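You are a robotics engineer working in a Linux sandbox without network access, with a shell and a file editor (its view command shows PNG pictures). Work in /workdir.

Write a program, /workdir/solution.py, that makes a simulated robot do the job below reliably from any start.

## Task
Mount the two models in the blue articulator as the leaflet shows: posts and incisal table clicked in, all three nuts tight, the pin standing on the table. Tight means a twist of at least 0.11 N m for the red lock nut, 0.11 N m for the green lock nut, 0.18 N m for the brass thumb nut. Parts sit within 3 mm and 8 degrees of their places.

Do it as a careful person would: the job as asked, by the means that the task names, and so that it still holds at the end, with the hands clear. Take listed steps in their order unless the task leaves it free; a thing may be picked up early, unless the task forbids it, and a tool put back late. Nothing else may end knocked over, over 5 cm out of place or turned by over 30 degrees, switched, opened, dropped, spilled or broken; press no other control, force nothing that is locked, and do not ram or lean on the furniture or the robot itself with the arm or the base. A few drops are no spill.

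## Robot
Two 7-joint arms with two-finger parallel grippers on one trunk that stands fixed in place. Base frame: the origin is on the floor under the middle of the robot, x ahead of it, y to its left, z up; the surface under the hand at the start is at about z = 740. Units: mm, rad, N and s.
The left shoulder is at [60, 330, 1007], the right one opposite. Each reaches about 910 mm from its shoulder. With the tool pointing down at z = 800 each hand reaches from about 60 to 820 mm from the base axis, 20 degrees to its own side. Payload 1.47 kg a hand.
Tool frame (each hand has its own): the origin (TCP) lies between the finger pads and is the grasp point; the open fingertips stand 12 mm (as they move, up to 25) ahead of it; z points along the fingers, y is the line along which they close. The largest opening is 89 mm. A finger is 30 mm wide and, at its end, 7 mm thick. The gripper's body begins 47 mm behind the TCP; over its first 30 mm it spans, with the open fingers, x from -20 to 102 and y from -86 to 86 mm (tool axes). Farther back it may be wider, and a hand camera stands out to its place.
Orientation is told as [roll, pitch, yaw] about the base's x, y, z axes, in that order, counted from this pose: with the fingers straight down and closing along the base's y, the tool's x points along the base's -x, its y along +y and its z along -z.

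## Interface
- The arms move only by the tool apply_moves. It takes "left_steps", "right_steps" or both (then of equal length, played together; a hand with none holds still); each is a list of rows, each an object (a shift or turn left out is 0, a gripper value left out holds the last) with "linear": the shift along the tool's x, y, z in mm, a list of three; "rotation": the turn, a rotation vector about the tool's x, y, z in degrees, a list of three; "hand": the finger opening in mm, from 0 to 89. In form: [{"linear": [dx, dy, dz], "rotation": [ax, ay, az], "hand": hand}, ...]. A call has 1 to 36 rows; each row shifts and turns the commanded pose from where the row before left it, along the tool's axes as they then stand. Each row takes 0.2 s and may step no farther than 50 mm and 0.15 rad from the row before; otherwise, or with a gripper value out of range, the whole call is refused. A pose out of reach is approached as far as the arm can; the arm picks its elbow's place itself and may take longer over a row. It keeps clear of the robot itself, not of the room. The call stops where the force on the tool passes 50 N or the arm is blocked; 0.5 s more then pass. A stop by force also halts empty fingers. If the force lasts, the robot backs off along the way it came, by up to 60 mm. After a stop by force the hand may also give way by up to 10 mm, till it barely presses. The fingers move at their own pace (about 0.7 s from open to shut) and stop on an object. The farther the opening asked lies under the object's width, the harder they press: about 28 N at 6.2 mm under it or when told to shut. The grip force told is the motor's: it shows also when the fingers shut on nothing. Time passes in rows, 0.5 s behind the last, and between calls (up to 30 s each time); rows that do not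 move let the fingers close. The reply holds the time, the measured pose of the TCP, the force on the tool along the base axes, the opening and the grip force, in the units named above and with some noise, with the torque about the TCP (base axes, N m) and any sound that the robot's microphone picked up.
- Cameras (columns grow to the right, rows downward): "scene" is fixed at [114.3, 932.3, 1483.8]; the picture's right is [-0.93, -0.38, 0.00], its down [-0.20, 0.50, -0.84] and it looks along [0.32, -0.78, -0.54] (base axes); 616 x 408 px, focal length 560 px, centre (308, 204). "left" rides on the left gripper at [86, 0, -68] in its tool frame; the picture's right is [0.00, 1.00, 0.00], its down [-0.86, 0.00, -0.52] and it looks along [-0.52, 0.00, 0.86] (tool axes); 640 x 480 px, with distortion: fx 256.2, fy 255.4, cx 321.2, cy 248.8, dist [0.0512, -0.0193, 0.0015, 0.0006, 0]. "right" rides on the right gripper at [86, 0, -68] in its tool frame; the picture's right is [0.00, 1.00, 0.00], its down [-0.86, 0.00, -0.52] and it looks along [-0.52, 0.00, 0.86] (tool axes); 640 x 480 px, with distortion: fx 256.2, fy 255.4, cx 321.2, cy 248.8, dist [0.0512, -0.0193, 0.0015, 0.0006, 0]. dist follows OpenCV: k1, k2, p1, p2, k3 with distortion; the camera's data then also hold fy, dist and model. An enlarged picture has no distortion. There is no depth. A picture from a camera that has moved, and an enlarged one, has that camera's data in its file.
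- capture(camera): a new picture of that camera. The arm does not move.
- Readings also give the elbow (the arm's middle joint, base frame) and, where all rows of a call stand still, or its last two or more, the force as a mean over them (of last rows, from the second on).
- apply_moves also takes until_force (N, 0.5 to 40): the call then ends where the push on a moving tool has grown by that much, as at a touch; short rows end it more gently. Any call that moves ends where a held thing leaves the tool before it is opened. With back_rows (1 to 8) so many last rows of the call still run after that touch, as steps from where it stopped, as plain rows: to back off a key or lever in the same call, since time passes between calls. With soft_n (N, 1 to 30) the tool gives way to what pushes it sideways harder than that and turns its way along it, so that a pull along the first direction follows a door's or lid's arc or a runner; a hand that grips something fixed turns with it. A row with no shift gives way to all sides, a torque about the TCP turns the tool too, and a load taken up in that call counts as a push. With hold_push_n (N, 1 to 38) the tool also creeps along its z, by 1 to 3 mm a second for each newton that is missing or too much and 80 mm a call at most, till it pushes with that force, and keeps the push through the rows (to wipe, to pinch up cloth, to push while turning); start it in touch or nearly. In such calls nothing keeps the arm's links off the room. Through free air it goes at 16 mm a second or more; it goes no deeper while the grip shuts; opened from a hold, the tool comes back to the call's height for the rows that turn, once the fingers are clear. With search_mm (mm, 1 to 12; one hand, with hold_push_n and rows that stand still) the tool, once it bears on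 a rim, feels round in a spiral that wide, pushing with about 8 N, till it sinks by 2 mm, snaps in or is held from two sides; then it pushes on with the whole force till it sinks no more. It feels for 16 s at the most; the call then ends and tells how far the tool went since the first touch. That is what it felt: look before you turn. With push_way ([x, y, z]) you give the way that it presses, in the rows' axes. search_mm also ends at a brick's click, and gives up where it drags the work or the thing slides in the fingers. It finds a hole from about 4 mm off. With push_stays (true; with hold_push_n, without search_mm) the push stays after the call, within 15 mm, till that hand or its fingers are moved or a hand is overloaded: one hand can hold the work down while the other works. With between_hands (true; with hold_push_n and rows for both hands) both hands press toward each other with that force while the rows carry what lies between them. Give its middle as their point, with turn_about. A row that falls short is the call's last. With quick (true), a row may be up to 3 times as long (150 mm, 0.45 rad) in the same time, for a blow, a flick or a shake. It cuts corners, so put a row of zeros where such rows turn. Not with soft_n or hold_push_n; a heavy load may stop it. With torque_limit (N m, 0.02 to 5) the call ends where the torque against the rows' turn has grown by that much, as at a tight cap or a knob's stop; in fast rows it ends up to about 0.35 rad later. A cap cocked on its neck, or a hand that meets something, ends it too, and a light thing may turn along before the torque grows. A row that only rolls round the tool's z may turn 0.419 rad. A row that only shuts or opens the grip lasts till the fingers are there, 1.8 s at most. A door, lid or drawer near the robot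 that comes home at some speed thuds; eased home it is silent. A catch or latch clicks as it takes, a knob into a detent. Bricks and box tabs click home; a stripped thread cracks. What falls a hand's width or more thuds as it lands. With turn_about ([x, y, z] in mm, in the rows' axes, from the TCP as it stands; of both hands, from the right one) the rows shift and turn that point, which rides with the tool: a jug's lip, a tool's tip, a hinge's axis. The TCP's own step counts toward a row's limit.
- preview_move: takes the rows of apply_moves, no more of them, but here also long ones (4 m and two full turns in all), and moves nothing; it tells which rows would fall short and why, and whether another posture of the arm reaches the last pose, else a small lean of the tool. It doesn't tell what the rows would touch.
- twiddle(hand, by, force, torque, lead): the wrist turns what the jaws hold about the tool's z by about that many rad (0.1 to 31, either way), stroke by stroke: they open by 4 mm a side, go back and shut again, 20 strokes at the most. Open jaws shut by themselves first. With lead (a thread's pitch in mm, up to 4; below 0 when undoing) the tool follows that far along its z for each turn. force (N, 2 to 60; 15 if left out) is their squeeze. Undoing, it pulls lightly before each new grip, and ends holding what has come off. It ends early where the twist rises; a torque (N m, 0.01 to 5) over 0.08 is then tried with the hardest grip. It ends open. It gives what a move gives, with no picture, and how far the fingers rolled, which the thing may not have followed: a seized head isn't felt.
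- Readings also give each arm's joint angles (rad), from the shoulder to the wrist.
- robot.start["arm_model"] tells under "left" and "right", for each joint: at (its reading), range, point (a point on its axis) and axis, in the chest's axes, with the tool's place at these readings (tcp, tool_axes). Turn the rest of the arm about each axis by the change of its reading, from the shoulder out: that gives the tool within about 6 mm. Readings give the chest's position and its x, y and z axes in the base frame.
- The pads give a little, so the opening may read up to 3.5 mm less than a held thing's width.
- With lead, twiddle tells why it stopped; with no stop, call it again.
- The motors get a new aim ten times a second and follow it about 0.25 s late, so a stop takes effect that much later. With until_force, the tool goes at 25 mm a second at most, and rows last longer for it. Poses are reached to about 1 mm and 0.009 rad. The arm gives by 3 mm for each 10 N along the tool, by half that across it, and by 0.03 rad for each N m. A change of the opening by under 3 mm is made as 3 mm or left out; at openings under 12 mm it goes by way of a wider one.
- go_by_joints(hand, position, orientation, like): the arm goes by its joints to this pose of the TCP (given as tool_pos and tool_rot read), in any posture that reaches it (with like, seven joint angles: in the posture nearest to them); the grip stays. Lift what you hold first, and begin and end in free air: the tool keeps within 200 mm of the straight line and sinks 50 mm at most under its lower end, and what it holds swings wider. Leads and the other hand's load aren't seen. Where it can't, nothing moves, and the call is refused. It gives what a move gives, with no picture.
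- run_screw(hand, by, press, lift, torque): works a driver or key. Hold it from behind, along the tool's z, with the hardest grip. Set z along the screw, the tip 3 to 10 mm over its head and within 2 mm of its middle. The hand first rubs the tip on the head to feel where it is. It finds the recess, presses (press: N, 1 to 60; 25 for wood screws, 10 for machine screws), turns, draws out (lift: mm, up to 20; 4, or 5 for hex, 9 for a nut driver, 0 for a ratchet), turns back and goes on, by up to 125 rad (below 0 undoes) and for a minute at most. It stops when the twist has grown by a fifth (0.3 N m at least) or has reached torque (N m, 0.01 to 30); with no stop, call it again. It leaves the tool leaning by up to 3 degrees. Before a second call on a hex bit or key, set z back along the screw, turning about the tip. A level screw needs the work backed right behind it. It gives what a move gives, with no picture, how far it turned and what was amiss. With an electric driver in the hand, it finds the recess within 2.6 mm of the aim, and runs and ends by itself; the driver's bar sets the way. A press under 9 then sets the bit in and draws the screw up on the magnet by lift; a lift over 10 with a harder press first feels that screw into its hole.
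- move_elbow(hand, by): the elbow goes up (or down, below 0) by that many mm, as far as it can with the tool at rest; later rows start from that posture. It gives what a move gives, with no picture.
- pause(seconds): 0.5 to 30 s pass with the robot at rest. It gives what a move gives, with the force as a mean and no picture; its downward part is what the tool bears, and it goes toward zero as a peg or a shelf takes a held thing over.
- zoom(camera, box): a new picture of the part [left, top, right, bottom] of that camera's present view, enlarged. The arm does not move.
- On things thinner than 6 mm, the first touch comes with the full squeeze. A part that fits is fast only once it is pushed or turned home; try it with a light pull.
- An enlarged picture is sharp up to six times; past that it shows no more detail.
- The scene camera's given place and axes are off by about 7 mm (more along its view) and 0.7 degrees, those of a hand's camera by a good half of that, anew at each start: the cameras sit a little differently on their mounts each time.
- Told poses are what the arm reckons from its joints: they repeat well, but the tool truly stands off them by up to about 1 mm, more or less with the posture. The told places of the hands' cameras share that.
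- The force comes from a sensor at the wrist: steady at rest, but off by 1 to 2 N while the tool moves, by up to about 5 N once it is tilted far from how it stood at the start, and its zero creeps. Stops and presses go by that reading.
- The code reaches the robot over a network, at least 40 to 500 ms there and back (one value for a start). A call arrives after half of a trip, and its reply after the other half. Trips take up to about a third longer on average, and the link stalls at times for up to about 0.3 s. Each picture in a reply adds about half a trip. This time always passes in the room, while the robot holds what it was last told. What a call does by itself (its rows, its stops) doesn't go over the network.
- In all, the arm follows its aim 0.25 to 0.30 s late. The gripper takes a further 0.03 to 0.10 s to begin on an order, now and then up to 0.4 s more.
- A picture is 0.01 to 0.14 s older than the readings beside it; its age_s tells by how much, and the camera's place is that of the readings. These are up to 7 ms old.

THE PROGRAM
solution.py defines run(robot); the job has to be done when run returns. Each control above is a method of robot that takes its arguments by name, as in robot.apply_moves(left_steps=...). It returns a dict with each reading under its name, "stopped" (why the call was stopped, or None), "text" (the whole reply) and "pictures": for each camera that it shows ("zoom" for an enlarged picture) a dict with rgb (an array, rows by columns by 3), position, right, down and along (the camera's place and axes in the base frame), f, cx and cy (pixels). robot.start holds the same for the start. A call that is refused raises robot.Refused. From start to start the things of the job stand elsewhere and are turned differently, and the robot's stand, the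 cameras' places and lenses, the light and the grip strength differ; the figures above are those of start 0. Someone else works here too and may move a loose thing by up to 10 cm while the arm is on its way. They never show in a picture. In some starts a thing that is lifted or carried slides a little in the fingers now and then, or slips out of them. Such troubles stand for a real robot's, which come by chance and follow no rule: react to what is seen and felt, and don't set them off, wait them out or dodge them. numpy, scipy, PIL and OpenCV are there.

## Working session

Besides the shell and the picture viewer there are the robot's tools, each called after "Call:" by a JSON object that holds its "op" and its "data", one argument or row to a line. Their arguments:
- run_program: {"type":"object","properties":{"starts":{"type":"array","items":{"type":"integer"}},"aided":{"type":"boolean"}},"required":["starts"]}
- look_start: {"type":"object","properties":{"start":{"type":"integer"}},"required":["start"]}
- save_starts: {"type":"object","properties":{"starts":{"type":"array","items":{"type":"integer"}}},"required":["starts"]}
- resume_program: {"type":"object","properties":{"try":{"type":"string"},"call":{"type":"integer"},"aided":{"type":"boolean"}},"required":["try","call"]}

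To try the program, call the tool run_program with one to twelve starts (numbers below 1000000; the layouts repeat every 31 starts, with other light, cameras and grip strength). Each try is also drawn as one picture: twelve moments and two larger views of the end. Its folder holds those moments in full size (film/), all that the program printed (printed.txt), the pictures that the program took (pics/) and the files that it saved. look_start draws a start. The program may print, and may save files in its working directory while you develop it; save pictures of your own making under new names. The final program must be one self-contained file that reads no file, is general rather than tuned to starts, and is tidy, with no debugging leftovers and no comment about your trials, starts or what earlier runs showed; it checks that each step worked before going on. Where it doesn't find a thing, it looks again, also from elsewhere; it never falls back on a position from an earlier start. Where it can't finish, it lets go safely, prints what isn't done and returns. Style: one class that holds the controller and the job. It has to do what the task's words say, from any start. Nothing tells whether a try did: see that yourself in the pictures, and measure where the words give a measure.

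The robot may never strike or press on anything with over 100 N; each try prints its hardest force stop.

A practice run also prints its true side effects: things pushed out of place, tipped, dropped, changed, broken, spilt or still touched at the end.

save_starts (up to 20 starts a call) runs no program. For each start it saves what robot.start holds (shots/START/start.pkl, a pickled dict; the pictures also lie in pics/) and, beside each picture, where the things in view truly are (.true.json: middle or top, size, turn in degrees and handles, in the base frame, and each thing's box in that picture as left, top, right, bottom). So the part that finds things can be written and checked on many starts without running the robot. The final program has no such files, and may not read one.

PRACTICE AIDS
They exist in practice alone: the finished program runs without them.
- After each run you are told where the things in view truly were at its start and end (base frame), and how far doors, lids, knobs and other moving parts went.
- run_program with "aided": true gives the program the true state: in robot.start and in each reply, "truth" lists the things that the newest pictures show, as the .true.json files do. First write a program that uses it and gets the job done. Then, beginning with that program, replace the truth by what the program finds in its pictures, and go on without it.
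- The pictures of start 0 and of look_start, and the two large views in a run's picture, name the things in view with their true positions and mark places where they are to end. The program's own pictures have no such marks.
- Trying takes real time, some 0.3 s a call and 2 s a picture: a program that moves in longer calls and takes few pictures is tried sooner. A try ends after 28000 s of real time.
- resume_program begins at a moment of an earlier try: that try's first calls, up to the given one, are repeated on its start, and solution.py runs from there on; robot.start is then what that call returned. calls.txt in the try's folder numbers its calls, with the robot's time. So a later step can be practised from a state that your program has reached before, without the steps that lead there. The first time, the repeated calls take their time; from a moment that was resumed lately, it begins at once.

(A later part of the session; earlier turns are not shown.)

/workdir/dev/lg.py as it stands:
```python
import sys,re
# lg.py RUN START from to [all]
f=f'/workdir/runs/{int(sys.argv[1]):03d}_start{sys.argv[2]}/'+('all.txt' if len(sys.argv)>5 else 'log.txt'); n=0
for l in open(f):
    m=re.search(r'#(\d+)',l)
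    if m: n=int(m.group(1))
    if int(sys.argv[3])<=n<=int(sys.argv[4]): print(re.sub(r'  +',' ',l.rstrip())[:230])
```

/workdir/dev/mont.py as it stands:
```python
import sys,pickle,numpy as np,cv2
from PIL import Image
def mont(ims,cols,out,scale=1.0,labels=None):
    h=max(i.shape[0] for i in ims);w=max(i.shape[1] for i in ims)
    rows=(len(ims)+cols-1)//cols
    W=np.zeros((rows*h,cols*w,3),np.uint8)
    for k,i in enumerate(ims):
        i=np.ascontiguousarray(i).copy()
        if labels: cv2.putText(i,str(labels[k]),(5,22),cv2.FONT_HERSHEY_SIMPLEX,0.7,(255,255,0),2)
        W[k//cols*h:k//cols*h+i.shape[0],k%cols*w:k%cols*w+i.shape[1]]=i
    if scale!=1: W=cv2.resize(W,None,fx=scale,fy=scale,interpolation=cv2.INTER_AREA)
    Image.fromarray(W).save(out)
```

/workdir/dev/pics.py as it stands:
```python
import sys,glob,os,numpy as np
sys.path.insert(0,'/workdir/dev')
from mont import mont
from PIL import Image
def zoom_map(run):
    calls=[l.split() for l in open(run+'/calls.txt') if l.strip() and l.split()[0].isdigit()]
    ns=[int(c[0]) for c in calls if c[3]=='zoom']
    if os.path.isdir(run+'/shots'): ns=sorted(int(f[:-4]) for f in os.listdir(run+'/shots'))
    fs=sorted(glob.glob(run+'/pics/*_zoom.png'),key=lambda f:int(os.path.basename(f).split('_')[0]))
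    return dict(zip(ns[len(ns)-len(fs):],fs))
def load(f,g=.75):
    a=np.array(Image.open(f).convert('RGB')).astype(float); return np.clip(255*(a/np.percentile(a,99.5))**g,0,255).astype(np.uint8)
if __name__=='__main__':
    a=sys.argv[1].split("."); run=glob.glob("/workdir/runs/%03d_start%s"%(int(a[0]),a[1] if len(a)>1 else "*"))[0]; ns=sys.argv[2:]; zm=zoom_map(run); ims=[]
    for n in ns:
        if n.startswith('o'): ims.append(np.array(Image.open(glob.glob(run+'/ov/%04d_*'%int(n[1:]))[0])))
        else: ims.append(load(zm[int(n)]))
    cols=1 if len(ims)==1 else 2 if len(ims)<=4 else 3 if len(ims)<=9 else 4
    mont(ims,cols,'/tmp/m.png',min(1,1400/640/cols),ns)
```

Call:
{"op": "run_program", "data": {
  "starts": [35,36,37,38,39,40,41,42,43,44,45,46],
  "aided": true
}}

```text
start 35: the program ran to its end; ended at 426 s after 252 calls; force stops 0; side effects: none; picture: runs/022_start35/film.png
truly, at the start (base frame, mm): articulator frame middle [628.0, 8.0, 750.0], turned -89.0 degrees; incisal pin middle [700.0, 112.0, 789.0], turned -99.0 degrees; black mounting plate middle [468.0, 134.0, 746.0], turned 41.0 degrees; white mounting plate middle [708.0, 308.0, 755.0], turned 21.0 degrees; yellow lower model middle [571.0, 268.0, 752.0], turned -111.0 degrees; purple bite record middle [410.0, -134.0, 744.0], turned -14.0 degrees; green upper model middle [500.0, 36.0, 754.0], turned -76.0 degrees; upper arm middle [701.0, -231.0, 748.0], turned -99.0 degrees; red post middle [710.0, 157.0, 793.0], turned -99.0 degrees; red lock nut middle [777.0, 62.0, 747.0], turned 82.0 degrees; green post middle [718.0, 208.0, 793.0], turned -99.0 degrees; green lock nut middle [512.0, -264.0, 747.0], turned 67.0 degrees; incisal table middle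 [548.0, 134.0, 747.0], turned 152.0 degrees; brass thumb nut middle [742.0, -68.0, 747.0], turned 20.0 degrees; small steel ring middle [549.0, 395.0, 767.0], turned -90.0 degrees; large steel ring middle [549.0, 475.0, 767.0], turned -90.0 degrees
truly, at the end (base frame, mm): articulator frame middle [618.0, 0.0, 750.0], turned -90.0 degrees; incisal pin middle [700.0, 112.0, 789.0], turned -99.0 degrees; black mounting plate middle [625.0, 0.0, 758.0], turned 90.0 degrees; white mounting plate middle [668.0, 256.0, 752.0], turned -102.0 degrees; yellow lower model middle [625.0, 1.0, 772.0], turned -90.0 degrees; purple bite record middle [622.0, 1.0, 784.0], turned -90.0 degrees; green upper model middle [625.0, 1.0, 800.0], turned -90.0 degrees; upper arm middle [701.0, -231.0, 748.0], turned -99.0 degrees; red post middle [710.0, 157.0, 793.0], turned -99.0 degrees; red lock nut middle [777.0, 62.0, 747.0], turned 82.0 degrees; green post middle [718.0, 208.0, 793.0], turned -99.0 degrees; green lock nut middle [512.0, -264.0, 747.0], turned 67.0 degrees; incisal table middle [563.0, 0.0, 760.0], turned 90.0 degrees; brass thumb nut middle [742.0, -68.0, 747.0], turned 20.0 degrees; large steel ring middle [549.0, 475.0, 767.0], turned -90.0 degrees; left incisor segment middle [569.0, -436.0, 765.0], turned -90.0 degrees
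Stopped: cannot find the white plate. Not done: white plate, green post, red post, upper arm, green nut, red nut, brass nut, pin
t=426.2 real=398 calls=252; #75 shift [-10. -10.] []; #213 fly short 232 mm; #213 survey ['white plate']

start 36: the program ran to its end; ended at 1317 s after 482 calls; force stops 0; side effects: none; picture: runs/022_start36/film.png
truly, at the start (base frame, mm): articulator frame middle [563.0, -93.0, 750.0], turned -92.0 degrees; incisal pin middle [706.0, -36.0, 789.0], turned -86.0 degrees; black mounting plate middle [393.0, -91.0, 746.0], turned -176.0 degrees; white mounting plate middle [560.0, 167.0, 755.0], turned -149.0 degrees; yellow lower model middle [350.0, 44.0, 752.0], turned -104.0 degrees; purple bite record middle [472.0, -258.0, 744.0], turned -96.0 degrees; green upper model middle [499.0, 74.0, 754.0], turned -83.0 degrees; upper arm middle [668.0, -333.0, 748.0], turned -17.0 degrees; red post middle [706.0, 11.0, 793.0], turned -86.0 degrees; red lock nut middle [447.0, -177.0, 747.0], turned -3.0 degrees; green post middle [703.0, 62.0, 793.0], turned -86.0 degrees; green lock nut middle [573.0, 45.0, 747.0], turned -115.0 degrees; incisal table middle [632.0, -202.0, 747.0], turned 165.0 degrees; brass thumb nut middle [355.0, -206.0, 747.0], turned -67.0 degrees; premolar die middle [519.0, -484.0, 763.0], turned -90.0 degrees; three-tooth segment middle [519.0, -519.0, 765.0], turned -90.0 degrees
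truly, at the end (base frame, mm): articulator frame middle [566.0, -104.0, 750.0], turned -99.0 degrees; incisal pin middle [511.0, -95.0, 810.0], turned 50.0 degrees; black mounting plate middle [573.0, -105.0, 758.0], turned 80.0 degrees; white mounting plate middle [572.0, -106.0, 824.0], turned -105.0 degrees; yellow lower model middle [572.0, -105.0, 772.0], turned -101.0 degrees; purple bite record middle [569.0, -105.0, 784.0], turned -102.0 degrees; green upper model middle [572.0, -106.0, 800.0], turned -103.0 degrees; upper arm middle [564.0, -105.0, 825.0], turned -100.0 degrees; red post middle [633.0, -68.0, 791.0], turned -99.0 degrees; red lock nut middle [640.0, -69.0, 833.0], turned -146.0 degrees; green post middle [618.0, -159.0, 791.0], turned -100.0 degrees; green lock nut middle [625.0, -160.0, 833.0], turned -99.0 degrees; incisal table middle [512.0, -95.0, 760.0], turned 81.0 degrees; brass thumb nut middle [572.0, -106.0, 832.0], turned 5.0 degrees; three-tooth segment middle [519.0, -519.0, 765.0], turned -90.0 degrees; bridge die middle [519.0, -552.0, 763.0], turned -90.0 degrees
All parts are mounted.
t=1316.8 real=1733 calls=482; #77 pick failed black plate; #80 survey ['black plate']; #83 pick failed black plate; #432 search brass nut

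start 37: the program ran to its end; ended at 1316 s after 479 calls; force stops 0; side effects: none; picture: runs/022_start37/film.png
truly, at the start (base frame, mm): articulator frame middle [567.0, -115.0, 750.0], turned -99.0 degrees; incisal pin middle [689.0, 14.0, 789.0], turned -90.0 degrees; black mounting plate middle [574.0, -237.0, 746.0], turned 179.0 degrees; white mounting plate middle [758.0, 101.0, 755.0], turned 108.0 degrees; yellow lower model middle [428.0, 9.0, 752.0], turned -62.0 degrees; purple bite record middle [700.0, -242.0, 744.0], turned -111.0 degrees; green upper model middle [598.0, 44.0, 754.0], turned 176.0 degrees; upper arm middle [688.0, -364.0, 748.0], turned -176.0 degrees; red post middle [692.0, 60.0, 793.0], turned -90.0 degrees; red lock nut middle [361.0, -156.0, 747.0], turned -110.0 degrees; green post middle [692.0, 112.0, 793.0], turned -90.0 degrees; green lock nut middle [466.0, -317.0, 747.0], turned 141.0 degrees; incisal table middle [685.0, -115.0, 747.0], turned -58.0 degrees; brass thumb nut middle [578.0, 144.0, 747.0], turned -41.0 degrees; premolar die middle [519.0, -484.0, 763.0], turned -90.0 degrees; three-tooth segment middle [520.0, -518.0, 765.0], turned -90.0 degrees
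truly, at the end (base frame, mm): articulator frame middle [567.0, -114.0, 750.0], turned -99.0 degrees; incisal pin middle [513.0, -107.0, 810.0], turned -69.0 degrees; black mounting plate middle [574.0, -116.0, 758.0], turned 80.0 degrees; white mounting plate middle [574.0, -117.0, 824.0], turned -104.0 degrees; yellow lower model middle [573.0, -116.0, 772.0], turned -102.0 degrees; purple bite record middle [570.0, -116.0, 784.0], turned -103.0 degrees; green upper model middle [573.0, -117.0, 800.0], turned -104.0 degrees; upper arm middle [565.0, -115.0, 825.0], turned -100.0 degrees; red post middle [633.0, -79.0, 791.0], turned -99.0 degrees; red lock nut middle [640.0, -80.0, 833.0], turned -143.0 degrees; green post middle [619.0, -170.0, 791.0], turned -99.0 degrees; green lock nut middle [626.0, -171.0, 833.0], turned 81.0 degrees; incisal table middle [512.0, -106.0, 760.0], turned -99.0 degrees; brass thumb nut middle [574.0, -117.0, 832.0], turned 26.0 degrees; three-tooth segment middle [520.0, -518.0, 765.0], turned -90.0 degrees; bridge die middle [519.0, -552.0, 763.0], turned -90.0 degrees
All parts are mounted.
t=1316.0 real=1688 calls=479; #182 aside white plate

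start 38: the program ran to its end; ended at 1265 s after 466 calls; force stops 0; side effects: none; picture: runs/022_start38/film.png
truly, at the start (base frame, mm): articulator frame middle [601.0, -82.0, 750.0], turned -87.0 degrees; incisal pin middle [753.0, -6.0, 789.0], turned -94.0 degrees; black mounting plate middle [434.0, -90.0, 746.0], turned 143.0 degrees; white mounting plate middle [594.0, 196.0, 755.0], turned 0.0 degrees; yellow lower model middle [383.0, 113.0, 752.0], turned -110.0 degrees; purple bite record middle [394.0, -214.0, 744.0], turned -69.0 degrees; green upper model middle [608.0, 54.0, 754.0], turned 64.0 degrees; upper arm middle [740.0, -293.0, 748.0], turned -90.0 degrees; red post middle [759.0, 41.0, 793.0], turned -94.0 degrees; red lock nut middle [591.0, -182.0, 747.0], turned 39.0 degrees; green post middle [762.0, 93.0, 793.0], turned -94.0 degrees; green lock nut middle [631.0, -338.0, 747.0], turned 128.0 degrees; incisal table middle [536.0, -240.0, 747.0], turned 0.0 degrees; brass thumb nut middle [471.0, 59.0, 747.0], turned -78.0 degrees; small steel ring middle [549.0, 295.0, 767.0], turned -90.0 degrees; yellow silicone ring middle [634.0, 295.0, 767.0], turned -90.0 degrees
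truly, at the end (base frame, mm): articulator frame middle [601.0, -82.0, 750.0], turned -88.0 degrees; incisal pin middle [545.0, -86.0, 810.0], turned -113.0 degrees; black mounting plate middle [608.0, -82.0, 758.0], turned 91.0 degrees; white mounting plate middle [607.0, -84.0, 824.0], turned 87.0 degrees; yellow lower model middle [606.0, -83.0, 772.0], turned -89.0 degrees; purple bite record middle [603.0, -83.0, 784.0], turned -90.0 degrees; green upper model middle [606.0, -83.0, 800.0], turned -92.0 degrees; upper arm middle [598.0, -84.0, 825.0], turned -88.0 degrees; red post middle [659.0, -34.0, 791.0], turned -88.0 degrees; red lock nut middle [666.0, -34.0, 833.0], turned 45.0 degrees; green post middle [662.0, -126.0, 791.0], turned -89.0 degrees; green lock nut middle [669.0, -126.0, 833.0], turned 38.0 degrees; incisal table middle [546.0, -84.0, 760.0], turned 2.0 degrees; brass thumb nut middle [607.0, -84.0, 832.0], turned 65.0 degrees; left incisor segment middle [570.0, -536.0, 765.0], turned -90.0 degrees; bridge die middle [569.0, -502.0, 763.0], turned -90.0 degrees
All parts are mounted.
t=1265.3 real=1620 calls=466; #148 survey ['bite record']; #151 set_in failed bite record; #457 search pin

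start 39: the program ran to its end; ended at 1568 s after 552 calls; force stops 0; side effects: none; picture: runs/022_start39/film.png
truly, at the start (base frame, mm): articulator frame middle [613.0, -139.0, 750.0], turned -85.0 degrees; incisal pin middle [717.0, -19.0, 789.0], turned -74.0 degrees; black mounting plate middle [461.0, -30.0, 746.0], turned 175.0 degrees; white mounting plate middle [697.0, 158.0, 755.0], turned -68.0 degrees; yellow lower model middle [408.0, 81.0, 752.0], turned -93.0 degrees; purple bite record middle [407.0, -230.0, 744.0], turned 72.0 degrees; green upper model middle [600.0, 31.0, 754.0], turned 102.0 degrees; upper arm middle [651.0, -390.0, 748.0], turned -91.0 degrees; red post middle [707.0, 26.0, 793.0], turned -74.0 degrees; red lock nut middle [476.0, -179.0, 747.0], turned -148.0 degrees; green post middle [693.0, 76.0, 793.0], turned -74.0 degrees; green lock nut middle [611.0, -250.0, 747.0], turned -73.0 degrees; incisal table middle [754.0, -401.0, 747.0], turned -158.0 degrees; brass thumb nut middle [752.0, -148.0, 747.0], turned 77.0 degrees; small steel ring middle [549.0, 245.0, 767.0], turned -90.0 degrees; large steel ring middle [549.0, 325.0, 767.0], turned -90.0 degrees
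truly, at the end (base frame, mm): articulator frame middle [601.0, -134.0, 750.0], turned -91.0 degrees; incisal pin middle [546.0, -133.0, 810.0], turned -92.0 degrees; black mounting plate middle [607.0, -134.0, 758.0], turned 88.0 degrees; white mounting plate middle [608.0, -135.0, 824.0], turned -96.0 degrees; yellow lower model middle [606.0, -134.0, 772.0], turned -93.0 degrees; purple bite record middle [603.0, -135.0, 784.0], turned -94.0 degrees; green upper model middle [606.0, -135.0, 800.0], turned -96.0 degrees; upper arm middle [599.0, -135.0, 825.0], turned -92.0 degrees; red post middle [661.0, -89.0, 791.0], turned -91.0 degrees; red lock nut middle [668.0, -89.0, 833.0], turned -120.0 degrees; green post middle [660.0, -181.0, 791.0], turned -91.0 degrees; green lock nut middle [667.0, -181.0, 833.0], turned -45.0 degrees; incisal table middle [545.0, -133.0, 760.0], turned 179.0 degrees; three-tooth segment middle [570.0, -518.0, 765.0], turned -90.0 degrees; bridge die middle [569.0, -552.0, 763.0], turned -90.0 degrees; left incisor segment middle [570.0, -586.0, 765.0], turned -90.0 degrees
All parts are mounted.
t=1567.9 real=1843 calls=552; #115 search incisal table; #125 search incisal table; #135 search incisal table; #171 pick failed lower model; #174 survey ['lower model']; #179 pick failed lower model; #241 aside white plate; #462 aside brass nut; #502 search brass nut

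start 40: the program ran to its end; ended at 1371 s after 520 calls; force stops 0; side effects: none; picture: runs/022_start40/film.png
truly, at the start (base frame, mm): articulator frame middle [629.0, -24.0, 750.0], turned -98.0 degrees; incisal pin middle [758.0, 102.0, 789.0], turned -77.0 degrees; black mounting plate middle [625.0, 137.0, 746.0], turned 171.0 degrees; white mounting plate middle [630.0, 229.0, 755.0], turned -46.0 degrees; yellow lower model middle [451.0, 229.0, 752.0], turned -156.0 degrees; purple bite record middle [459.0, -169.0, 744.0], turned 45.0 degrees; green upper model middle [472.0, -27.0, 754.0], turned -41.0 degrees; upper arm middle [694.0, -207.0, 748.0], turned -138.0 degrees; red post middle [750.0, 148.0, 793.0], turned -77.0 degrees; red lock nut middle [430.0, 136.0, 747.0], turned 16.0 degrees; green post middle [738.0, 198.0, 793.0], turned -77.0 degrees; green lock nut middle [744.0, 11.0, 747.0], turned 71.0 degrees; incisal table middle [400.0, -277.0, 747.0], turned -152.0 degrees; brass thumb nut middle [349.0, -164.0, 747.0], turned -15.0 degrees; small steel ring middle [549.0, 345.0, 767.0], turned -90.0 degrees; yellow silicone ring middle [634.0, 345.0, 767.0], turned -90.0 degrees
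truly, at the end (base frame, mm): articulator frame middle [616.0, -15.0, 750.0], turned -88.0 degrees; incisal pin middle [561.0, -17.0, 810.0], turned -88.0 degrees; black mounting plate middle [623.0, -14.0, 758.0], turned -87.0 degrees; white mounting plate middle [623.0, -15.0, 824.0], turned -92.0 degrees; yellow lower model middle [622.0, -14.0, 772.0], turned -87.0 degrees; purple bite record middle [619.0, -15.0, 784.0], turned -89.0 degrees; green upper model middle [622.0, -14.0, 800.0], turned -92.0 degrees; upper arm middle [615.0, -15.0, 825.0], turned -88.0 degrees; red post middle [674.0, 34.0, 791.0], turned -88.0 degrees; red lock nut middle [681.0, 34.0, 833.0], turned 24.0 degrees; green post middle [678.0, -58.0, 791.0], turned -87.0 degrees; green lock nut middle [685.0, -58.0, 833.0], turned -76.0 degrees; incisal table middle [561.0, -17.0, 760.0], turned -175.0 degrees; brass thumb nut middle [623.0, -15.0, 832.0], turned -111.0 degrees; left incisor segment middle [570.0, -486.0, 765.0], turned -90.0 degrees; bridge die middle [569.0, -452.0, 763.0], turned -90.0 degrees
All parts are mounted.
t=1370.5 real=1692 calls=520; #68 shift [-15.  10.] []; #216 held white plate 0.66 5mm 3deg; #339 search upper arm; #347 aside green nut; #469 search brass nut

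start 41: the program ran to its end; ended at 1430 s after 486 calls; force stops 0; side effects: none; picture: runs/022_start41/film.png
truly, at the start (base frame, mm): articulator frame middle [609.0, -133.0, 750.0], turned -89.0 degrees; incisal pin middle [751.0, 124.0, 789.0], turned -65.0 degrees; black mounting plate middle [438.0, -183.0, 746.0], turned -34.0 degrees; white mounting plate middle [569.0, 206.0, 755.0], turned 58.0 degrees; yellow lower model middle [576.0, 86.0, 752.0], turned 159.0 degrees; purple bite record middle [400.0, -288.0, 744.0], turned -124.0 degrees; green upper model middle [482.0, -93.0, 754.0], turned -88.0 degrees; upper arm middle [623.0, -328.0, 748.0], turned -176.0 degrees; red post middle [734.0, 168.0, 793.0], turned -65.0 degrees; red lock nut middle [625.0, -31.0, 747.0], turned 78.0 degrees; green post middle [712.0, 215.0, 793.0], turned -65.0 degrees; green lock nut middle [753.0, -87.0, 747.0], turned -136.0 degrees; incisal table middle [751.0, -159.0, 747.0], turned 88.0 degrees; brass thumb nut middle [724.0, -346.0, 747.0], turned -8.0 degrees; small steel ring middle [549.0, 295.0, 767.0], turned -90.0 degrees; yellow silicone ring middle [634.0, 295.0, 767.0], turned -90.0 degrees
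truly, at the end (base frame, mm): articulator frame middle [610.0, -132.0, 750.0], turned -90.0 degrees; incisal pin middle [555.0, -132.0, 810.0], turned -30.0 degrees; black mounting plate middle [616.0, -133.0, 758.0], turned -91.0 degrees; white mounting plate middle [617.0, -132.0, 824.0], turned 85.0 degrees; yellow lower model middle [615.0, -132.0, 772.0], turned -93.0 degrees; purple bite record middle [613.0, -132.0, 784.0], turned -93.0 degrees; green upper model middle [616.0, -132.0, 800.0], turned -95.0 degrees; upper arm middle [609.0, -132.0, 825.0], turned -90.0 degrees; red post middle [670.0, -87.0, 791.0], turned -90.0 degrees; red lock nut middle [677.0, -87.0, 833.0], turned 82.0 degrees; green post middle [669.0, -179.0, 791.0], turned -90.0 degrees; green lock nut middle [676.0, -179.0, 833.0], turned 133.0 degrees; incisal table middle [554.0, -132.0, 760.0], turned 180.0 degrees; brass thumb nut middle [617.0, -132.0, 832.0], turned 36.0 degrees; left incisor segment middle [570.0, -536.0, 765.0], turned -90.0 degrees; bridge die middle [569.0, -502.0, 763.0], turned -90.0 degrees
All parts are mounted.
t=1429.7 real=1591 calls=486; #186 aside white plate; #322 aside green nut

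start 42: the program ran to its end; ended at 1323 s after 496 calls; force stops 0; side effects: none; picture: runs/022_start42/film.png
truly, at the start (base frame, mm): articulator frame middle [559.0, -208.0, 750.0], turned -83.0 degrees; incisal pin middle [587.0, -53.0, 789.0], turned -112.0 degrees; black mounting plate middle [382.0, -264.0, 746.0], turned 126.0 degrees; white mounting plate middle [728.0, -223.0, 755.0], turned -173.0 degrees; yellow lower model middle [434.0, 101.0, 752.0], turned 57.0 degrees; purple bite record middle [410.0, -417.0, 744.0], turned 152.0 degrees; green upper model middle [430.0, -14.0, 754.0], turned -143.0 degrees; upper arm middle [626.0, -387.0, 748.0], turned 22.0 degrees; red post middle [606.0, -11.0, 793.0], turned -112.0 degrees; red lock nut middle [418.0, -176.0, 747.0], turned -111.0 degrees; green post middle [626.0, 38.0, 793.0], turned -112.0 degrees; green lock nut middle [430.0, -117.0, 747.0], turned 166.0 degrees; incisal table middle [503.0, -377.0, 747.0], turned -8.0 degrees; brass thumb nut middle [729.0, -60.0, 747.0], turned -98.0 degrees; small steel ring middle [499.0, 195.0, 767.0], turned -90.0 degrees; post rack middle [604.0, -9.0, 752.0], turned -112.0 degrees
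truly, at the end (base frame, mm): articulator frame middle [560.0, -208.0, 750.0], turned -85.0 degrees; incisal pin middle [505.0, -212.0, 810.0], turned -116.0 degrees; black mounting plate middle [567.0, -208.0, 758.0], turned 94.0 degrees; white mounting plate middle [567.0, -209.0, 824.0], turned 89.0 degrees; yellow lower model middle [565.0, -208.0, 772.0], turned -87.0 degrees; purple bite record middle [562.0, -208.0, 784.0], turned -88.0 degrees; green upper model middle [566.0, -208.0, 800.0], turned -90.0 degrees; upper arm middle [558.0, -209.0, 825.0], turned -86.0 degrees; red post middle [616.0, -157.0, 791.0], turned -85.0 degrees; red lock nut middle [623.0, -157.0, 833.0], turned 121.0 degrees; green post middle [623.0, -249.0, 791.0], turned -85.0 degrees; green lock nut middle [630.0, -249.0, 833.0], turned -105.0 degrees; incisal table middle [505.0, -213.0, 760.0], turned 5.0 degrees; brass thumb nut middle [567.0, -209.0, 832.0], turned -131.0 degrees; premolar die middle [519.0, -534.0, 763.0], turned -90.0 degrees; three-tooth segment middle [520.0, -568.0, 765.0], turned -90.0 degrees
All parts are mounted.
t=1322.9 real=1693 calls=496; #240 search green post; #416 aside brass nut

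start 43: the program ran to its end; ended at 1299 s after 474 calls; force stops 0; side effects: none; picture: runs/022_start43/film.png
truly, at the start (base frame, mm): articulator frame middle [553.0, -172.0, 750.0], turned -89.0 degrees; incisal pin middle [708.0, 65.0, 789.0], turned -80.0 degrees; black mounting plate middle [415.0, -3.0, 746.0], turned -42.0 degrees; white mounting plate middle [433.0, 174.0, 755.0], turned -57.0 degrees; yellow lower model middle [512.0, 42.0, 752.0], turned -111.0 degrees; purple bite record middle [338.0, -298.0, 744.0], turned -78.0 degrees; green upper model middle [603.0, 75.0, 754.0], turned 96.0 degrees; upper arm middle [584.0, -353.0, 748.0], turned -75.0 degrees; red post middle [703.0, 112.0, 793.0], turned -80.0 degrees; red lock nut middle [694.0, -35.0, 747.0], turned 4.0 degrees; green post middle [694.0, 163.0, 793.0], turned -80.0 degrees; green lock nut middle [365.0, -112.0, 747.0], turned 10.0 degrees; incisal table middle [365.0, -205.0, 747.0], turned 146.0 degrees; brass thumb nut middle [693.0, -215.0, 747.0], turned 29.0 degrees; small steel ring middle [499.0, 245.0, 767.0], turned -90.0 degrees; yellow silicone ring middle [584.0, 245.0, 767.0], turned -90.0 degrees
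truly, at the end (base frame, mm): articulator frame middle [554.0, -171.0, 750.0], turned -89.0 degrees; incisal pin middle [499.0, -172.0, 810.0], turned -29.0 degrees; black mounting plate middle [561.0, -170.0, 758.0], turned -90.0 degrees; white mounting plate middle [561.0, -170.0, 824.0], turned 87.0 degrees; yellow lower model middle [560.0, -170.0, 772.0], turned -91.0 degrees; purple bite record middle [557.0, -170.0, 784.0], turned -93.0 degrees; green upper model middle [560.0, -170.0, 800.0], turned -95.0 degrees; upper arm middle [553.0, -170.0, 825.0], turned -89.0 degrees; red post middle [613.0, -124.0, 791.0], turned -89.0 degrees; red lock nut middle [621.0, -124.0, 833.0], turned 5.0 degrees; green post middle [614.0, -216.0, 791.0], turned -89.0 degrees; green lock nut middle [621.0, -216.0, 833.0], turned -80.0 degrees; incisal table middle [499.0, -171.0, 760.0], turned 91.0 degrees; brass thumb nut middle [561.0, -170.0, 832.0], turned 52.0 degrees; three-tooth segment middle [520.0, -518.0, 765.0], turned -90.0 degrees; bridge die middle [519.0, -552.0, 763.0], turned -90.0 degrees
All parts are mounted.
t=1299.1 real=1580 calls=474; #232 search green post; #266 search red post

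start 44: the program ran to its end; ended at 1439 s after 553 calls; force stops 0; side effects: none; picture: runs/022_start44/film.png
truly, at the start (base frame, mm): articulator frame middle [615.0, 12.0, 750.0], turned -96.0 degrees; incisal pin middle [709.0, 214.0, 789.0], turned -96.0 degrees; black mounting plate middle [451.0, 182.0, 746.0], turned 55.0 degrees; white mounting plate middle [748.0, 78.0, 755.0], turned 97.0 degrees; yellow lower model middle [513.0, 281.0, 752.0], turned 28.0 degrees; purple bite record middle [753.0, -5.0, 744.0], turned 10.0 degrees; green upper model middle [614.0, 144.0, 754.0], turned -175.0 degrees; upper arm middle [652.0, -223.0, 748.0], turned -10.0 degrees; red post middle [717.0, 260.0, 793.0], turned -96.0 degrees; red lock nut middle [542.0, -156.0, 747.0], turned -145.0 degrees; green post middle [722.0, 312.0, 793.0], turned -96.0 degrees; green lock nut middle [505.0, 105.0, 747.0], turned 168.0 degrees; incisal table middle [449.0, -69.0, 747.0], turned 58.0 degrees; brass thumb nut middle [445.0, -228.0, 747.0], turned 34.0 degrees; premolar die middle [569.0, -334.0, 763.0], turned -90.0 degrees; small steel ring middle [549.0, 395.0, 767.0], turned -90.0 degrees
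truly, at the end (base frame, mm): articulator frame middle [616.0, 11.0, 750.0], turned -97.0 degrees; incisal pin middle [561.0, 16.0, 810.0], turned -97.0 degrees; black mounting plate middle [622.0, 10.0, 758.0], turned 82.0 degrees; white mounting plate middle [622.0, 9.0, 824.0], turned 78.0 degrees; yellow lower model middle [621.0, 10.0, 772.0], turned -98.0 degrees; purple bite record middle [618.0, 10.0, 784.0], turned -100.0 degrees; green upper model middle [621.0, 9.0, 800.0], turned -101.0 degrees; upper arm middle [614.0, 10.0, 825.0], turned -97.0 degrees; red post middle [680.0, 50.0, 791.0], turned -97.0 degrees; red lock nut middle [687.0, 49.0, 833.0], turned -151.0 degrees; green post middle [669.0, -42.0, 791.0], turned -97.0 degrees; green lock nut middle [677.0, -42.0, 833.0], turned 165.0 degrees; incisal table middle [561.0, 18.0, 760.0], turned -97.0 degrees; brass thumb nut middle [622.0, 9.0, 832.0], turned 69.0 degrees; large steel ring middle [549.0, 475.0, 767.0], turned -90.0 degrees; left incisor segment middle [569.0, -436.0, 765.0], turned -90.0 degrees
All parts are mounted.
t=1439.2 real=1716 calls=553; #142 aside bite record; #192 pick failed upper model; #195 survey ['upper model']; #198 pick failed upper model; #198 aside upper model; #234 aside white plate; #242 survey ['white plate']; #254 aside white plate; #352 search red post

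start 45: the program ran to its end; ended at 1187 s after 455 calls; force stops 0; side effects: none; picture: runs/022_start45/film.png
truly, at the start (base frame, mm): articulator frame middle [662.0, -14.0, 750.0], turned -94.0 degrees; incisal pin middle [697.0, 188.0, 789.0], turned -99.0 degrees; black mounting plate middle [559.0, 142.0, 746.0], turned 49.0 degrees; white mounting plate middle [495.0, -131.0, 755.0], turned -9.0 degrees; yellow lower model middle [439.0, 78.0, 752.0], turned -86.0 degrees; purple bite record middle [466.0, -241.0, 744.0], turned 81.0 degrees; green upper model middle [660.0, 107.0, 754.0], turned -98.0 degrees; upper arm middle [636.0, -259.0, 748.0], turned 129.0 degrees; red post middle [707.0, 233.0, 793.0], turned -99.0 degrees; red lock nut middle [525.0, -14.0, 747.0], turned -7.0 degrees; green post middle [714.0, 285.0, 793.0], turned -99.0 degrees; green lock nut middle [801.0, -234.0, 747.0], turned -142.0 degrees; incisal table middle [823.0, -115.0, 747.0], turned -106.0 degrees; brass thumb nut middle [635.0, -129.0, 747.0], turned -111.0 degrees; premolar die middle [619.0, -384.0, 763.0], turned -90.0 degrees; three-tooth segment middle [620.0, -418.0, 765.0], turned -90.0 degrees
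truly, at the end (base frame, mm): articulator frame middle [621.0, -37.0, 750.0], turned -74.0 degrees; incisal pin middle [697.0, 187.0, 789.0], turned -98.0 degrees; black mounting plate middle [627.0, -35.0, 758.0], turned -74.0 degrees; white mounting plate middle [627.0, -35.0, 824.0], turned -74.0 degrees; yellow lower model middle [627.0, -35.0, 772.0], turned -74.0 degrees; purple bite record middle [624.0, -36.0, 784.0], turned -73.0 degrees; green upper model middle [627.0, -35.0, 800.0], turned -74.0 degrees; upper arm middle [620.0, -38.0, 825.0], turned -74.0 degrees; red post middle [665.0, 24.0, 791.0], turned -74.0 degrees; red lock nut middle [672.0, 26.0, 833.0], turned 130.0 degrees; green post middle [691.0, -65.0, 791.0], turned -74.0 degrees; green lock nut middle [698.0, -63.0, 833.0], turned 175.0 degrees; incisal table middle [568.0, -52.0, 760.0], turned -74.0 degrees; brass thumb nut middle [635.0, -129.0, 747.0], turned -111.0 degrees; left incisor segment middle [620.0, -486.0, 765.0], turned -90.0 degrees; large steel ring middle [599.0, 425.0, 767.0], turned -90.0 degrees
Stopped: cannot bring the frame within reach. Not done: brass nut, pin
t=1186.6 real=1320 calls=455; #66 shift [-45. -20.] []; #97 aside incisal table; #190 aside upper model; #303 search red post; #345 aside green nut; #453 shift [-5.  0.] []

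start 46: the program ran to its end; ended at 558 s after 290 calls; force stops 0; side effects: none; picture: runs/022_start46/film.png
truly, at the start (base frame, mm): articulator frame middle [661.0, -23.0, 750.0], turned -104.0 degrees; incisal pin middle [676.0, 119.0, 789.0], turned -84.0 degrees; black mounting plate middle [375.0, 17.0, 746.0], turned 124.0 degrees; white mounting plate middle [721.0, 282.0, 755.0], turned 0.0 degrees; yellow lower model middle [400.0, 179.0, 752.0], turned -48.0 degrees; purple bite record middle [511.0, -32.0, 744.0], turned 145.0 degrees; green upper model middle [585.0, 247.0, 754.0], turned -163.0 degrees; upper arm middle [655.0, -190.0, 748.0], turned -81.0 degrees; red post middle [674.0, 166.0, 793.0], turned -84.0 degrees; red lock nut middle [475.0, 45.0, 747.0], turned -44.0 degrees; green post middle [669.0, 218.0, 793.0], turned -84.0 degrees; green lock nut middle [433.0, -177.0, 747.0], turned -83.0 degrees; incisal table middle [499.0, -287.0, 747.0], turned 155.0 degrees; brass thumb nut middle [534.0, -114.0, 747.0], turned -124.0 degrees; small steel ring middle [499.0, 345.0, 767.0], turned -90.0 degrees; large steel ring middle [499.0, 425.0, 767.0], turned -90.0 degrees
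truly, at the end (base frame, mm): articulator frame middle [615.0, 1.0, 750.0], turned -95.0 degrees; incisal pin middle [676.0, 119.0, 789.0], turned -84.0 degrees; black mounting plate middle [622.0, 0.0, 758.0], turned 85.0 degrees; white mounting plate middle [623.0, -1.0, 825.0], turned -95.0 degrees; yellow lower model middle [621.0, 0.0, 772.0], turned -95.0 degrees; purple bite record middle [618.0, 0.0, 784.0], turned -94.0 degrees; green upper model middle [620.0, -1.0, 801.0], turned -94.0 degrees; upper arm middle [655.0, -190.0, 748.0], turned -81.0 degrees; red post middle [678.0, 42.0, 791.0], turned -95.0 degrees; red lock nut middle [475.0, 45.0, 747.0], turned -44.0 degrees; green post middle [670.0, -50.0, 791.0], turned -95.0 degrees; green lock nut middle [433.0, -177.0, 747.0], turned -83.0 degrees; incisal table middle [560.0, 6.0, 760.0], turned 86.0 degrees; brass thumb nut middle [534.0, -114.0, 747.0], turned -124.0 degrees; left incisor segment middle [519.0, -486.0, 765.0], turned -90.0 degrees; bridge die middle [519.0, -452.0, 763.0], turned -90.0 degrees
Stopped: cannot get hold of the upper arm. Not done: upper arm, green nut, red nut, brass nut, pin
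t=558.4 real=537 calls=290; #66 shift [-50.  30.] []; #289 aside upper arm
```

```bash
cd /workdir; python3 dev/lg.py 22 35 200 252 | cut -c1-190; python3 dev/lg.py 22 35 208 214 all
```

```text
 #202 measure frame 0.71 [624.7 0. 739.3] rpy[ 0.2 -0. -89.8] d=[-0.1 0.3 -0.7] err[ 0.1 -0. -0.2] 0
 #203 measure upper model 0.66 [625.8 0.3 785.3] rpy[ 0.2 -0.5 -90.5] d=[-0.3 1.1 -0.4] err[-0.3 -0.5 -0.7] -1
==== white plate: call 203 t=352.4
PICK white plate left lean 0 cost 9
 #207 measure white plate 0.81 [708.1 308. 739.5] rpy[-0. 0. 22.] d=[-0.6 -0.9 -0.5] err[ 0.1 0.1 -0.5] 1
 #213 t=372.4 l [685.4, 224.5, 886.5] F [0.3, 0.9, 0.0] w 0.0 | heard: thud / stopped in row 6 (left hand): the held thing left the tool; the commanded pose is now the measured one
!! fly short 232 mm
!! survey ['white plate']
 #216 measure white plate 0.16 [674.6 266.6 739.7] rpy[-0.1 -0.1 75.1] d=[ 6.1 0.6 -0.3] err[ 6.5 10.6 2.7] -3 tilt 137
 #217 measure white plate 0.24 [700. 110.6 739.6] rpy[-0. -0. 37.1] d=[ 1. 2.6 -0.4] err[ 32. -145.4 2.6] -41 tilt 137
 #220 measure white plate 0.14 [670.6 255.4 739.8] rpy[ -0.3 -0.2 -26.8] d=[-7.4 -8.6 -0.2] err[ 2.6 -0.6 2.8] -15 tilt 137
 #225 measure white plate 0.16 [ 567.6 -336.2 741.4] rpy[-0.1 -0.1 5.5] d=[ 0.6 -0.2 1.4] err[-100.4 -592.1 4.4] 18 tilt 137
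 #229 measure white plate 0.17 [ 571.7 -336.5 737.9] rpy[-0.1 0.2 -3.1] d=[-1.3 2.5 -2.1] err[ -96.2 -592.5 0.9] 9 tilt 137
 #230 measure white plate 0.15 [ 571.7 -437.8 739.6] rpy[-0.1 -0. -8.4] d=[-1.3 -2.8 -0.4] err[ -96.3 -693.8 2.6] 4 tilt 137
 #234 measure white plate 0.14 [707. 120.9 740.5] rpy[-0. 0. 36.8] d=[2. 3.9 0.5] err[ 39. -135.1 3.5] -41 tilt 137
 #235 measure white plate 0.13 [ 565.4 -338.4 738.8] rpy[ 0. 0.1 -2.6] d=[-4.6 3.6 -1.2] err[-102.6 -594.4 1.8] 9 tilt 137
 #240 measure white plate 0.16 [674.6 256.3 739.9] rpy[ 0.2 -0. 6.3] d=[-6.4 -1.7 -0.1] err[6.6 0.3 2.9] 18 tilt 137
 #241 measure white plate 0.14 [709.7 98.9 740.7] rpy[ 0.1 -0.1 21.2] d=[ 4.7 -0.1 0.7] err[ 41.7 -157.1 3.7] 33 tilt 137
 #245 measure white plate 0.15 [ 570.6 -434.3 738.9] rpy[ 0. -0.1 3.5] d=[ 0.6 -5.3 -1.1] err[ -97.4 -690.3 1.9] 16 tilt 137
 #246 measure white plate 0.15 [ 573. -329.9 737.5] rpy[0.1 0.2 0.6] d=[ 3. 3.1 -2.5] err[ -95. -585.9 0.5] 13 tilt 137
 #251 measure white plate 0.18 [ 574.6 -337.6 740.4] rpy[-0.3 0.1 -1.8] d=[-1.4 4.4 0.4] err[ -93.4 -593.5 3.4] 10 tilt 137
 #208 t=363.6 l [707.9, 309.9, 837.9] F [0.3, 0.1, -0.1] w 63.7 | M [-0.03, 0.04, 0.03] [ 0. 0.7 0. 1.3 -0. 1.1 -0.9]
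 #209 t=364.8 l [708.0, 308.8, 802.6] F [0.5, 0.6, 0.0] w 63.7 | M [-0.08, 0.05, 0.03] [ 0. 0.8 0. 1.4 -0. 1. -0.9]
 #210 t=367.4 l until_force=6 [708.1, 309.0, 762.7] F [0.2, 0.1, 0.0] w 63.7 | M [-0.02, 0.02, 0.03] [ 0. 0.9 0. 1.4 -0. 0.9 -0.9]
 #211 t=368.9 l [708.5, 308.9, 763.1] F [0.4, 0.5, 2.3] w 51.5 | M [-0.1, 0.03, 0.04] [ 0. 0.9 0. 1.4 -0. 0.9 -0.9]
 #212 t=370.5 l [707.8, 308.9, 802.4] F [0.5, 0.5, -0.5] w 51.5 | M [-0.06, 0.06, 0.03] [ 0. 0.8 0. 1.4 -0. 1. -0.9]
 #213 t=372.4 l [685.4, 224.5, 886.5] F [0.3, 0.9, 0.0] w 0.0 | heard: thud / stopped in row 6 (left hand): the held thing left the tool; the commanded pose is now the measured one M [-0.09, 0.03, 0.03] [ 0.1 0.6 0.1 1.4 -0.1 1.1 
 #214 t=375.5 l [635.7, 150.0, 1030.5] F [0.5, 0.4, -0.6] w 88.8 | M [-0.04, 0.02, -0.01] [ 0.4 0.1 -0. 1.9 -0.2 0.7 0.5]
```

View /workdir/runs/022_start35/film.png

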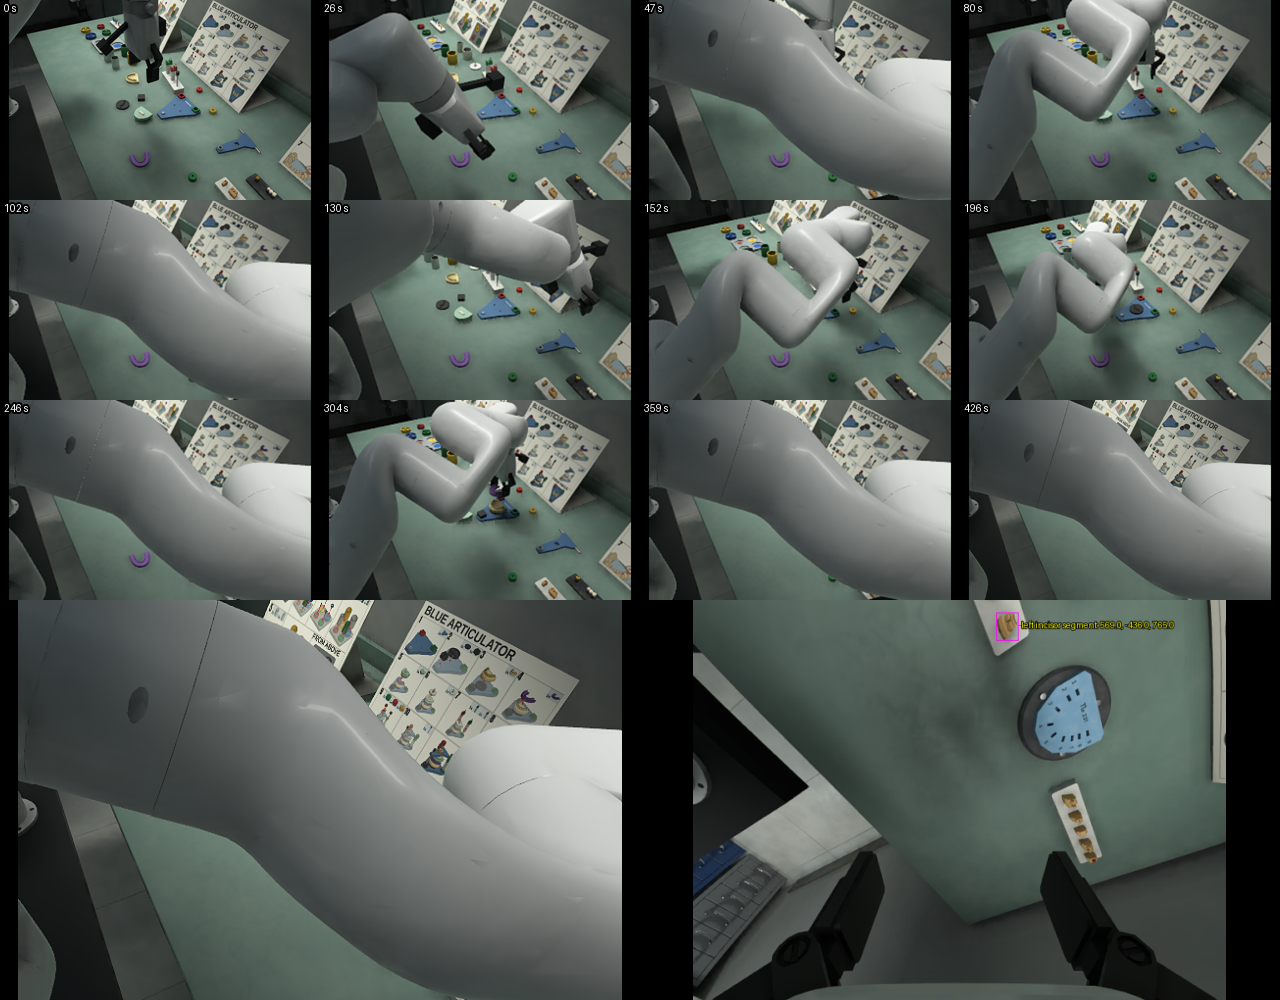

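```bash
cd /workdir; python3 dev/pics.py 22.35 215 216 220 240; grep -h "left the tool" runs/02[12]_*/all.txt | cut -c1-130; for k in 38 44; do grep -B3 "left the tool" runs/022_start$k/all.txt | cut -c1-110; done; grep -c elbow runs/022_*/log.txt; grep -h elbow runs/022_*/log.txt | head -8 | cut -c1-250
```

```text
   #141 t=261.5 r  [676.6, -136.2, 824.3] F [0.4, -0.7, -0.1] w 19.4 | stopped in row 5 (right hand): the held thing left the tool
   #213 t=372.4 l  [685.4, 224.5, 886.5] F [0.3, 0.9, 0.0] w 0.0 | heard: thud / stopped in row 6 (left hand): the held thing left
   #266 t=497.6 r  [617.0, -143.1, 886.3] F [0.1, 0.4, -0.2] w 7.2 | stopped in row 5 (right hand): the held thing left the tool; 
   #147 t=248.3 r  [408.0, -210.5, 801.9] F [0.4, -0.4, 0.0] w 6.0 | stopped in row 5 (right hand): the held thing left the tool; 
   #241 t=428.8 l  [748.7, 77.4, 805.1] F [0.6, 0.0, -0.4] w 28.4 | stopped in row 5 (left hand): the held thing left the tool; th
   #144 t=243.0 r  [407.5, -210.4, 802.1] F [0.4, -0.6, 0.0] w 75.6 |  M [0.08, 0.05, 0.0] [-0.3 -0.   0.7  2.
   #145 t=245.4 r  until_force=6 [407.0, -209.7, 762.1] F [0.4, -0.4, 0.5] w 75.6 |  M [0.06, 0.06, -0.01] [-0
   #146 t=246.8 r  [407.1, -209.8, 762.2] F [0.5, -0.5, 0.5] w 64.0 |  M [0.07, 0.08, -0.01] [-0.3  0.1  0.6  
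   #147 t=248.3 r  [408.0, -210.5, 801.9] F [0.4, -0.4, 0.0] w 6.0 | stopped in row 5 (right hand): the held t
   #238 t=423.0 l  [748.5, 77.2, 806.0] F [0.5, -0.4, -0.5] w 64.0 |  M [0.03, 0.06, 0.0] [ 0.3  1.1  0.2  1. 
   #239 t=425.5 l  until_force=6 [748.4, 77.2, 764.8] F [0.7, 0.6, -0.5] w 64.0 |  M [-0.11, 0.08, -0.02] [ 0.
   #240 t=427.1 l  [748.3, 77.1, 764.9] F [0.6, 0.8, -0.6] w 51.7 |  M [-0.13, 0.07, -0.02] [ 0.3  1.1  0.2  1
   #241 t=428.8 l  [748.7, 77.4, 805.1] F [0.6, 0.0, -0.4] w 28.4 | stopped in row 5 (left hand): the held thi
runs/022_start35/log.txt:0
runs/022_start36/log.txt:0
runs/022_start37/log.txt:1
runs/022_start38/log.txt:0
runs/022_start39/log.txt:1
runs/022_start40/log.txt:1
runs/022_start41/log.txt:1
runs/022_start42/log.txt:3
runs/022_start43/log.txt:1
runs/022_start44/log.txt:2
runs/022_start45/log.txt:0
runs/022_start46/log.txt:0
   #162 t=286.5 r move_elbow by=150 [584.4, -118.1, 865.6] F [0.7, 0.1, 0.9] w 88.8 | right hand out of reach, approached as far as the arm can: row 1 [-0.2  0.5  0.6  1.8 -0.4  1.  -2.4]
   #208 t=446.1 r move_elbow by=150 [393.2, -225.1, 802.2] F [0.7, -0.2, 0.1] w 64.1 | right hand out of reach, approached as far as the arm can: row 1 [-0.7 -0.1  1.1  2.7  0.2  0.6 -2.7]
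   #113 t=204.1 r move_elbow by=150 [399.0, -277.2, 807.1] F [0.0, -0.3, 0.3] w 28.0 | right hand out of reach, approached as far as the arm can: row 1 [-0.8 -0.2  1.   2.7  0.3  0.6 -0.6]
   #144 t=287.4 r move_elbow by=150 [627.3, -134.1, 846.2] F [0.2, -0.1, 0.3] w 88.4 | right hand out of reach, approached as far as the arm can: row 1 [ 0.1  0.6  0.3  1.6 -0.2  1.  -2.7]
   #79 t=138.8 r move_elbow by=150 [633.5, -291.5, 1010.4] F [0.7, -0.3, -1.0] w 88.7 | right hand out of reach, approached as far as the arm can: row 1 [-1.   0.1  1.1  2.1 -0.2  0.6  0.2]
   #88 t=155.4 r move_elbow by=150 [382.0, -264.9, 804.2] F [-0.1, -0.8, -1.0] w 52.0 | right hand out of reach, approached as far as the arm can: row 1 [-0.6 -0.2  0.8  2.7  0.3  0.6 -0.6]
   #211 t=372.1 r move_elbow by=150 [563.9, -207.5, 847.6] F [-0.2, -0.8, -0.9] w 52.0 | right hand out of reach, approached as far as the arm can: row 1 [ 0.   0.3  0.2  2.  -0.1  0.8 -2.1]
   #177 t=310.3 r move_elbow by=150 [591.5, 74.1, 812.9] F [-0.2, 0.2, -0.7] w 62.1 | right hand out of reach, approached as far as the arm can: row 1 [ 0.4  0.9  0.4  1.2 -0.3  1.1 -2.4]
```

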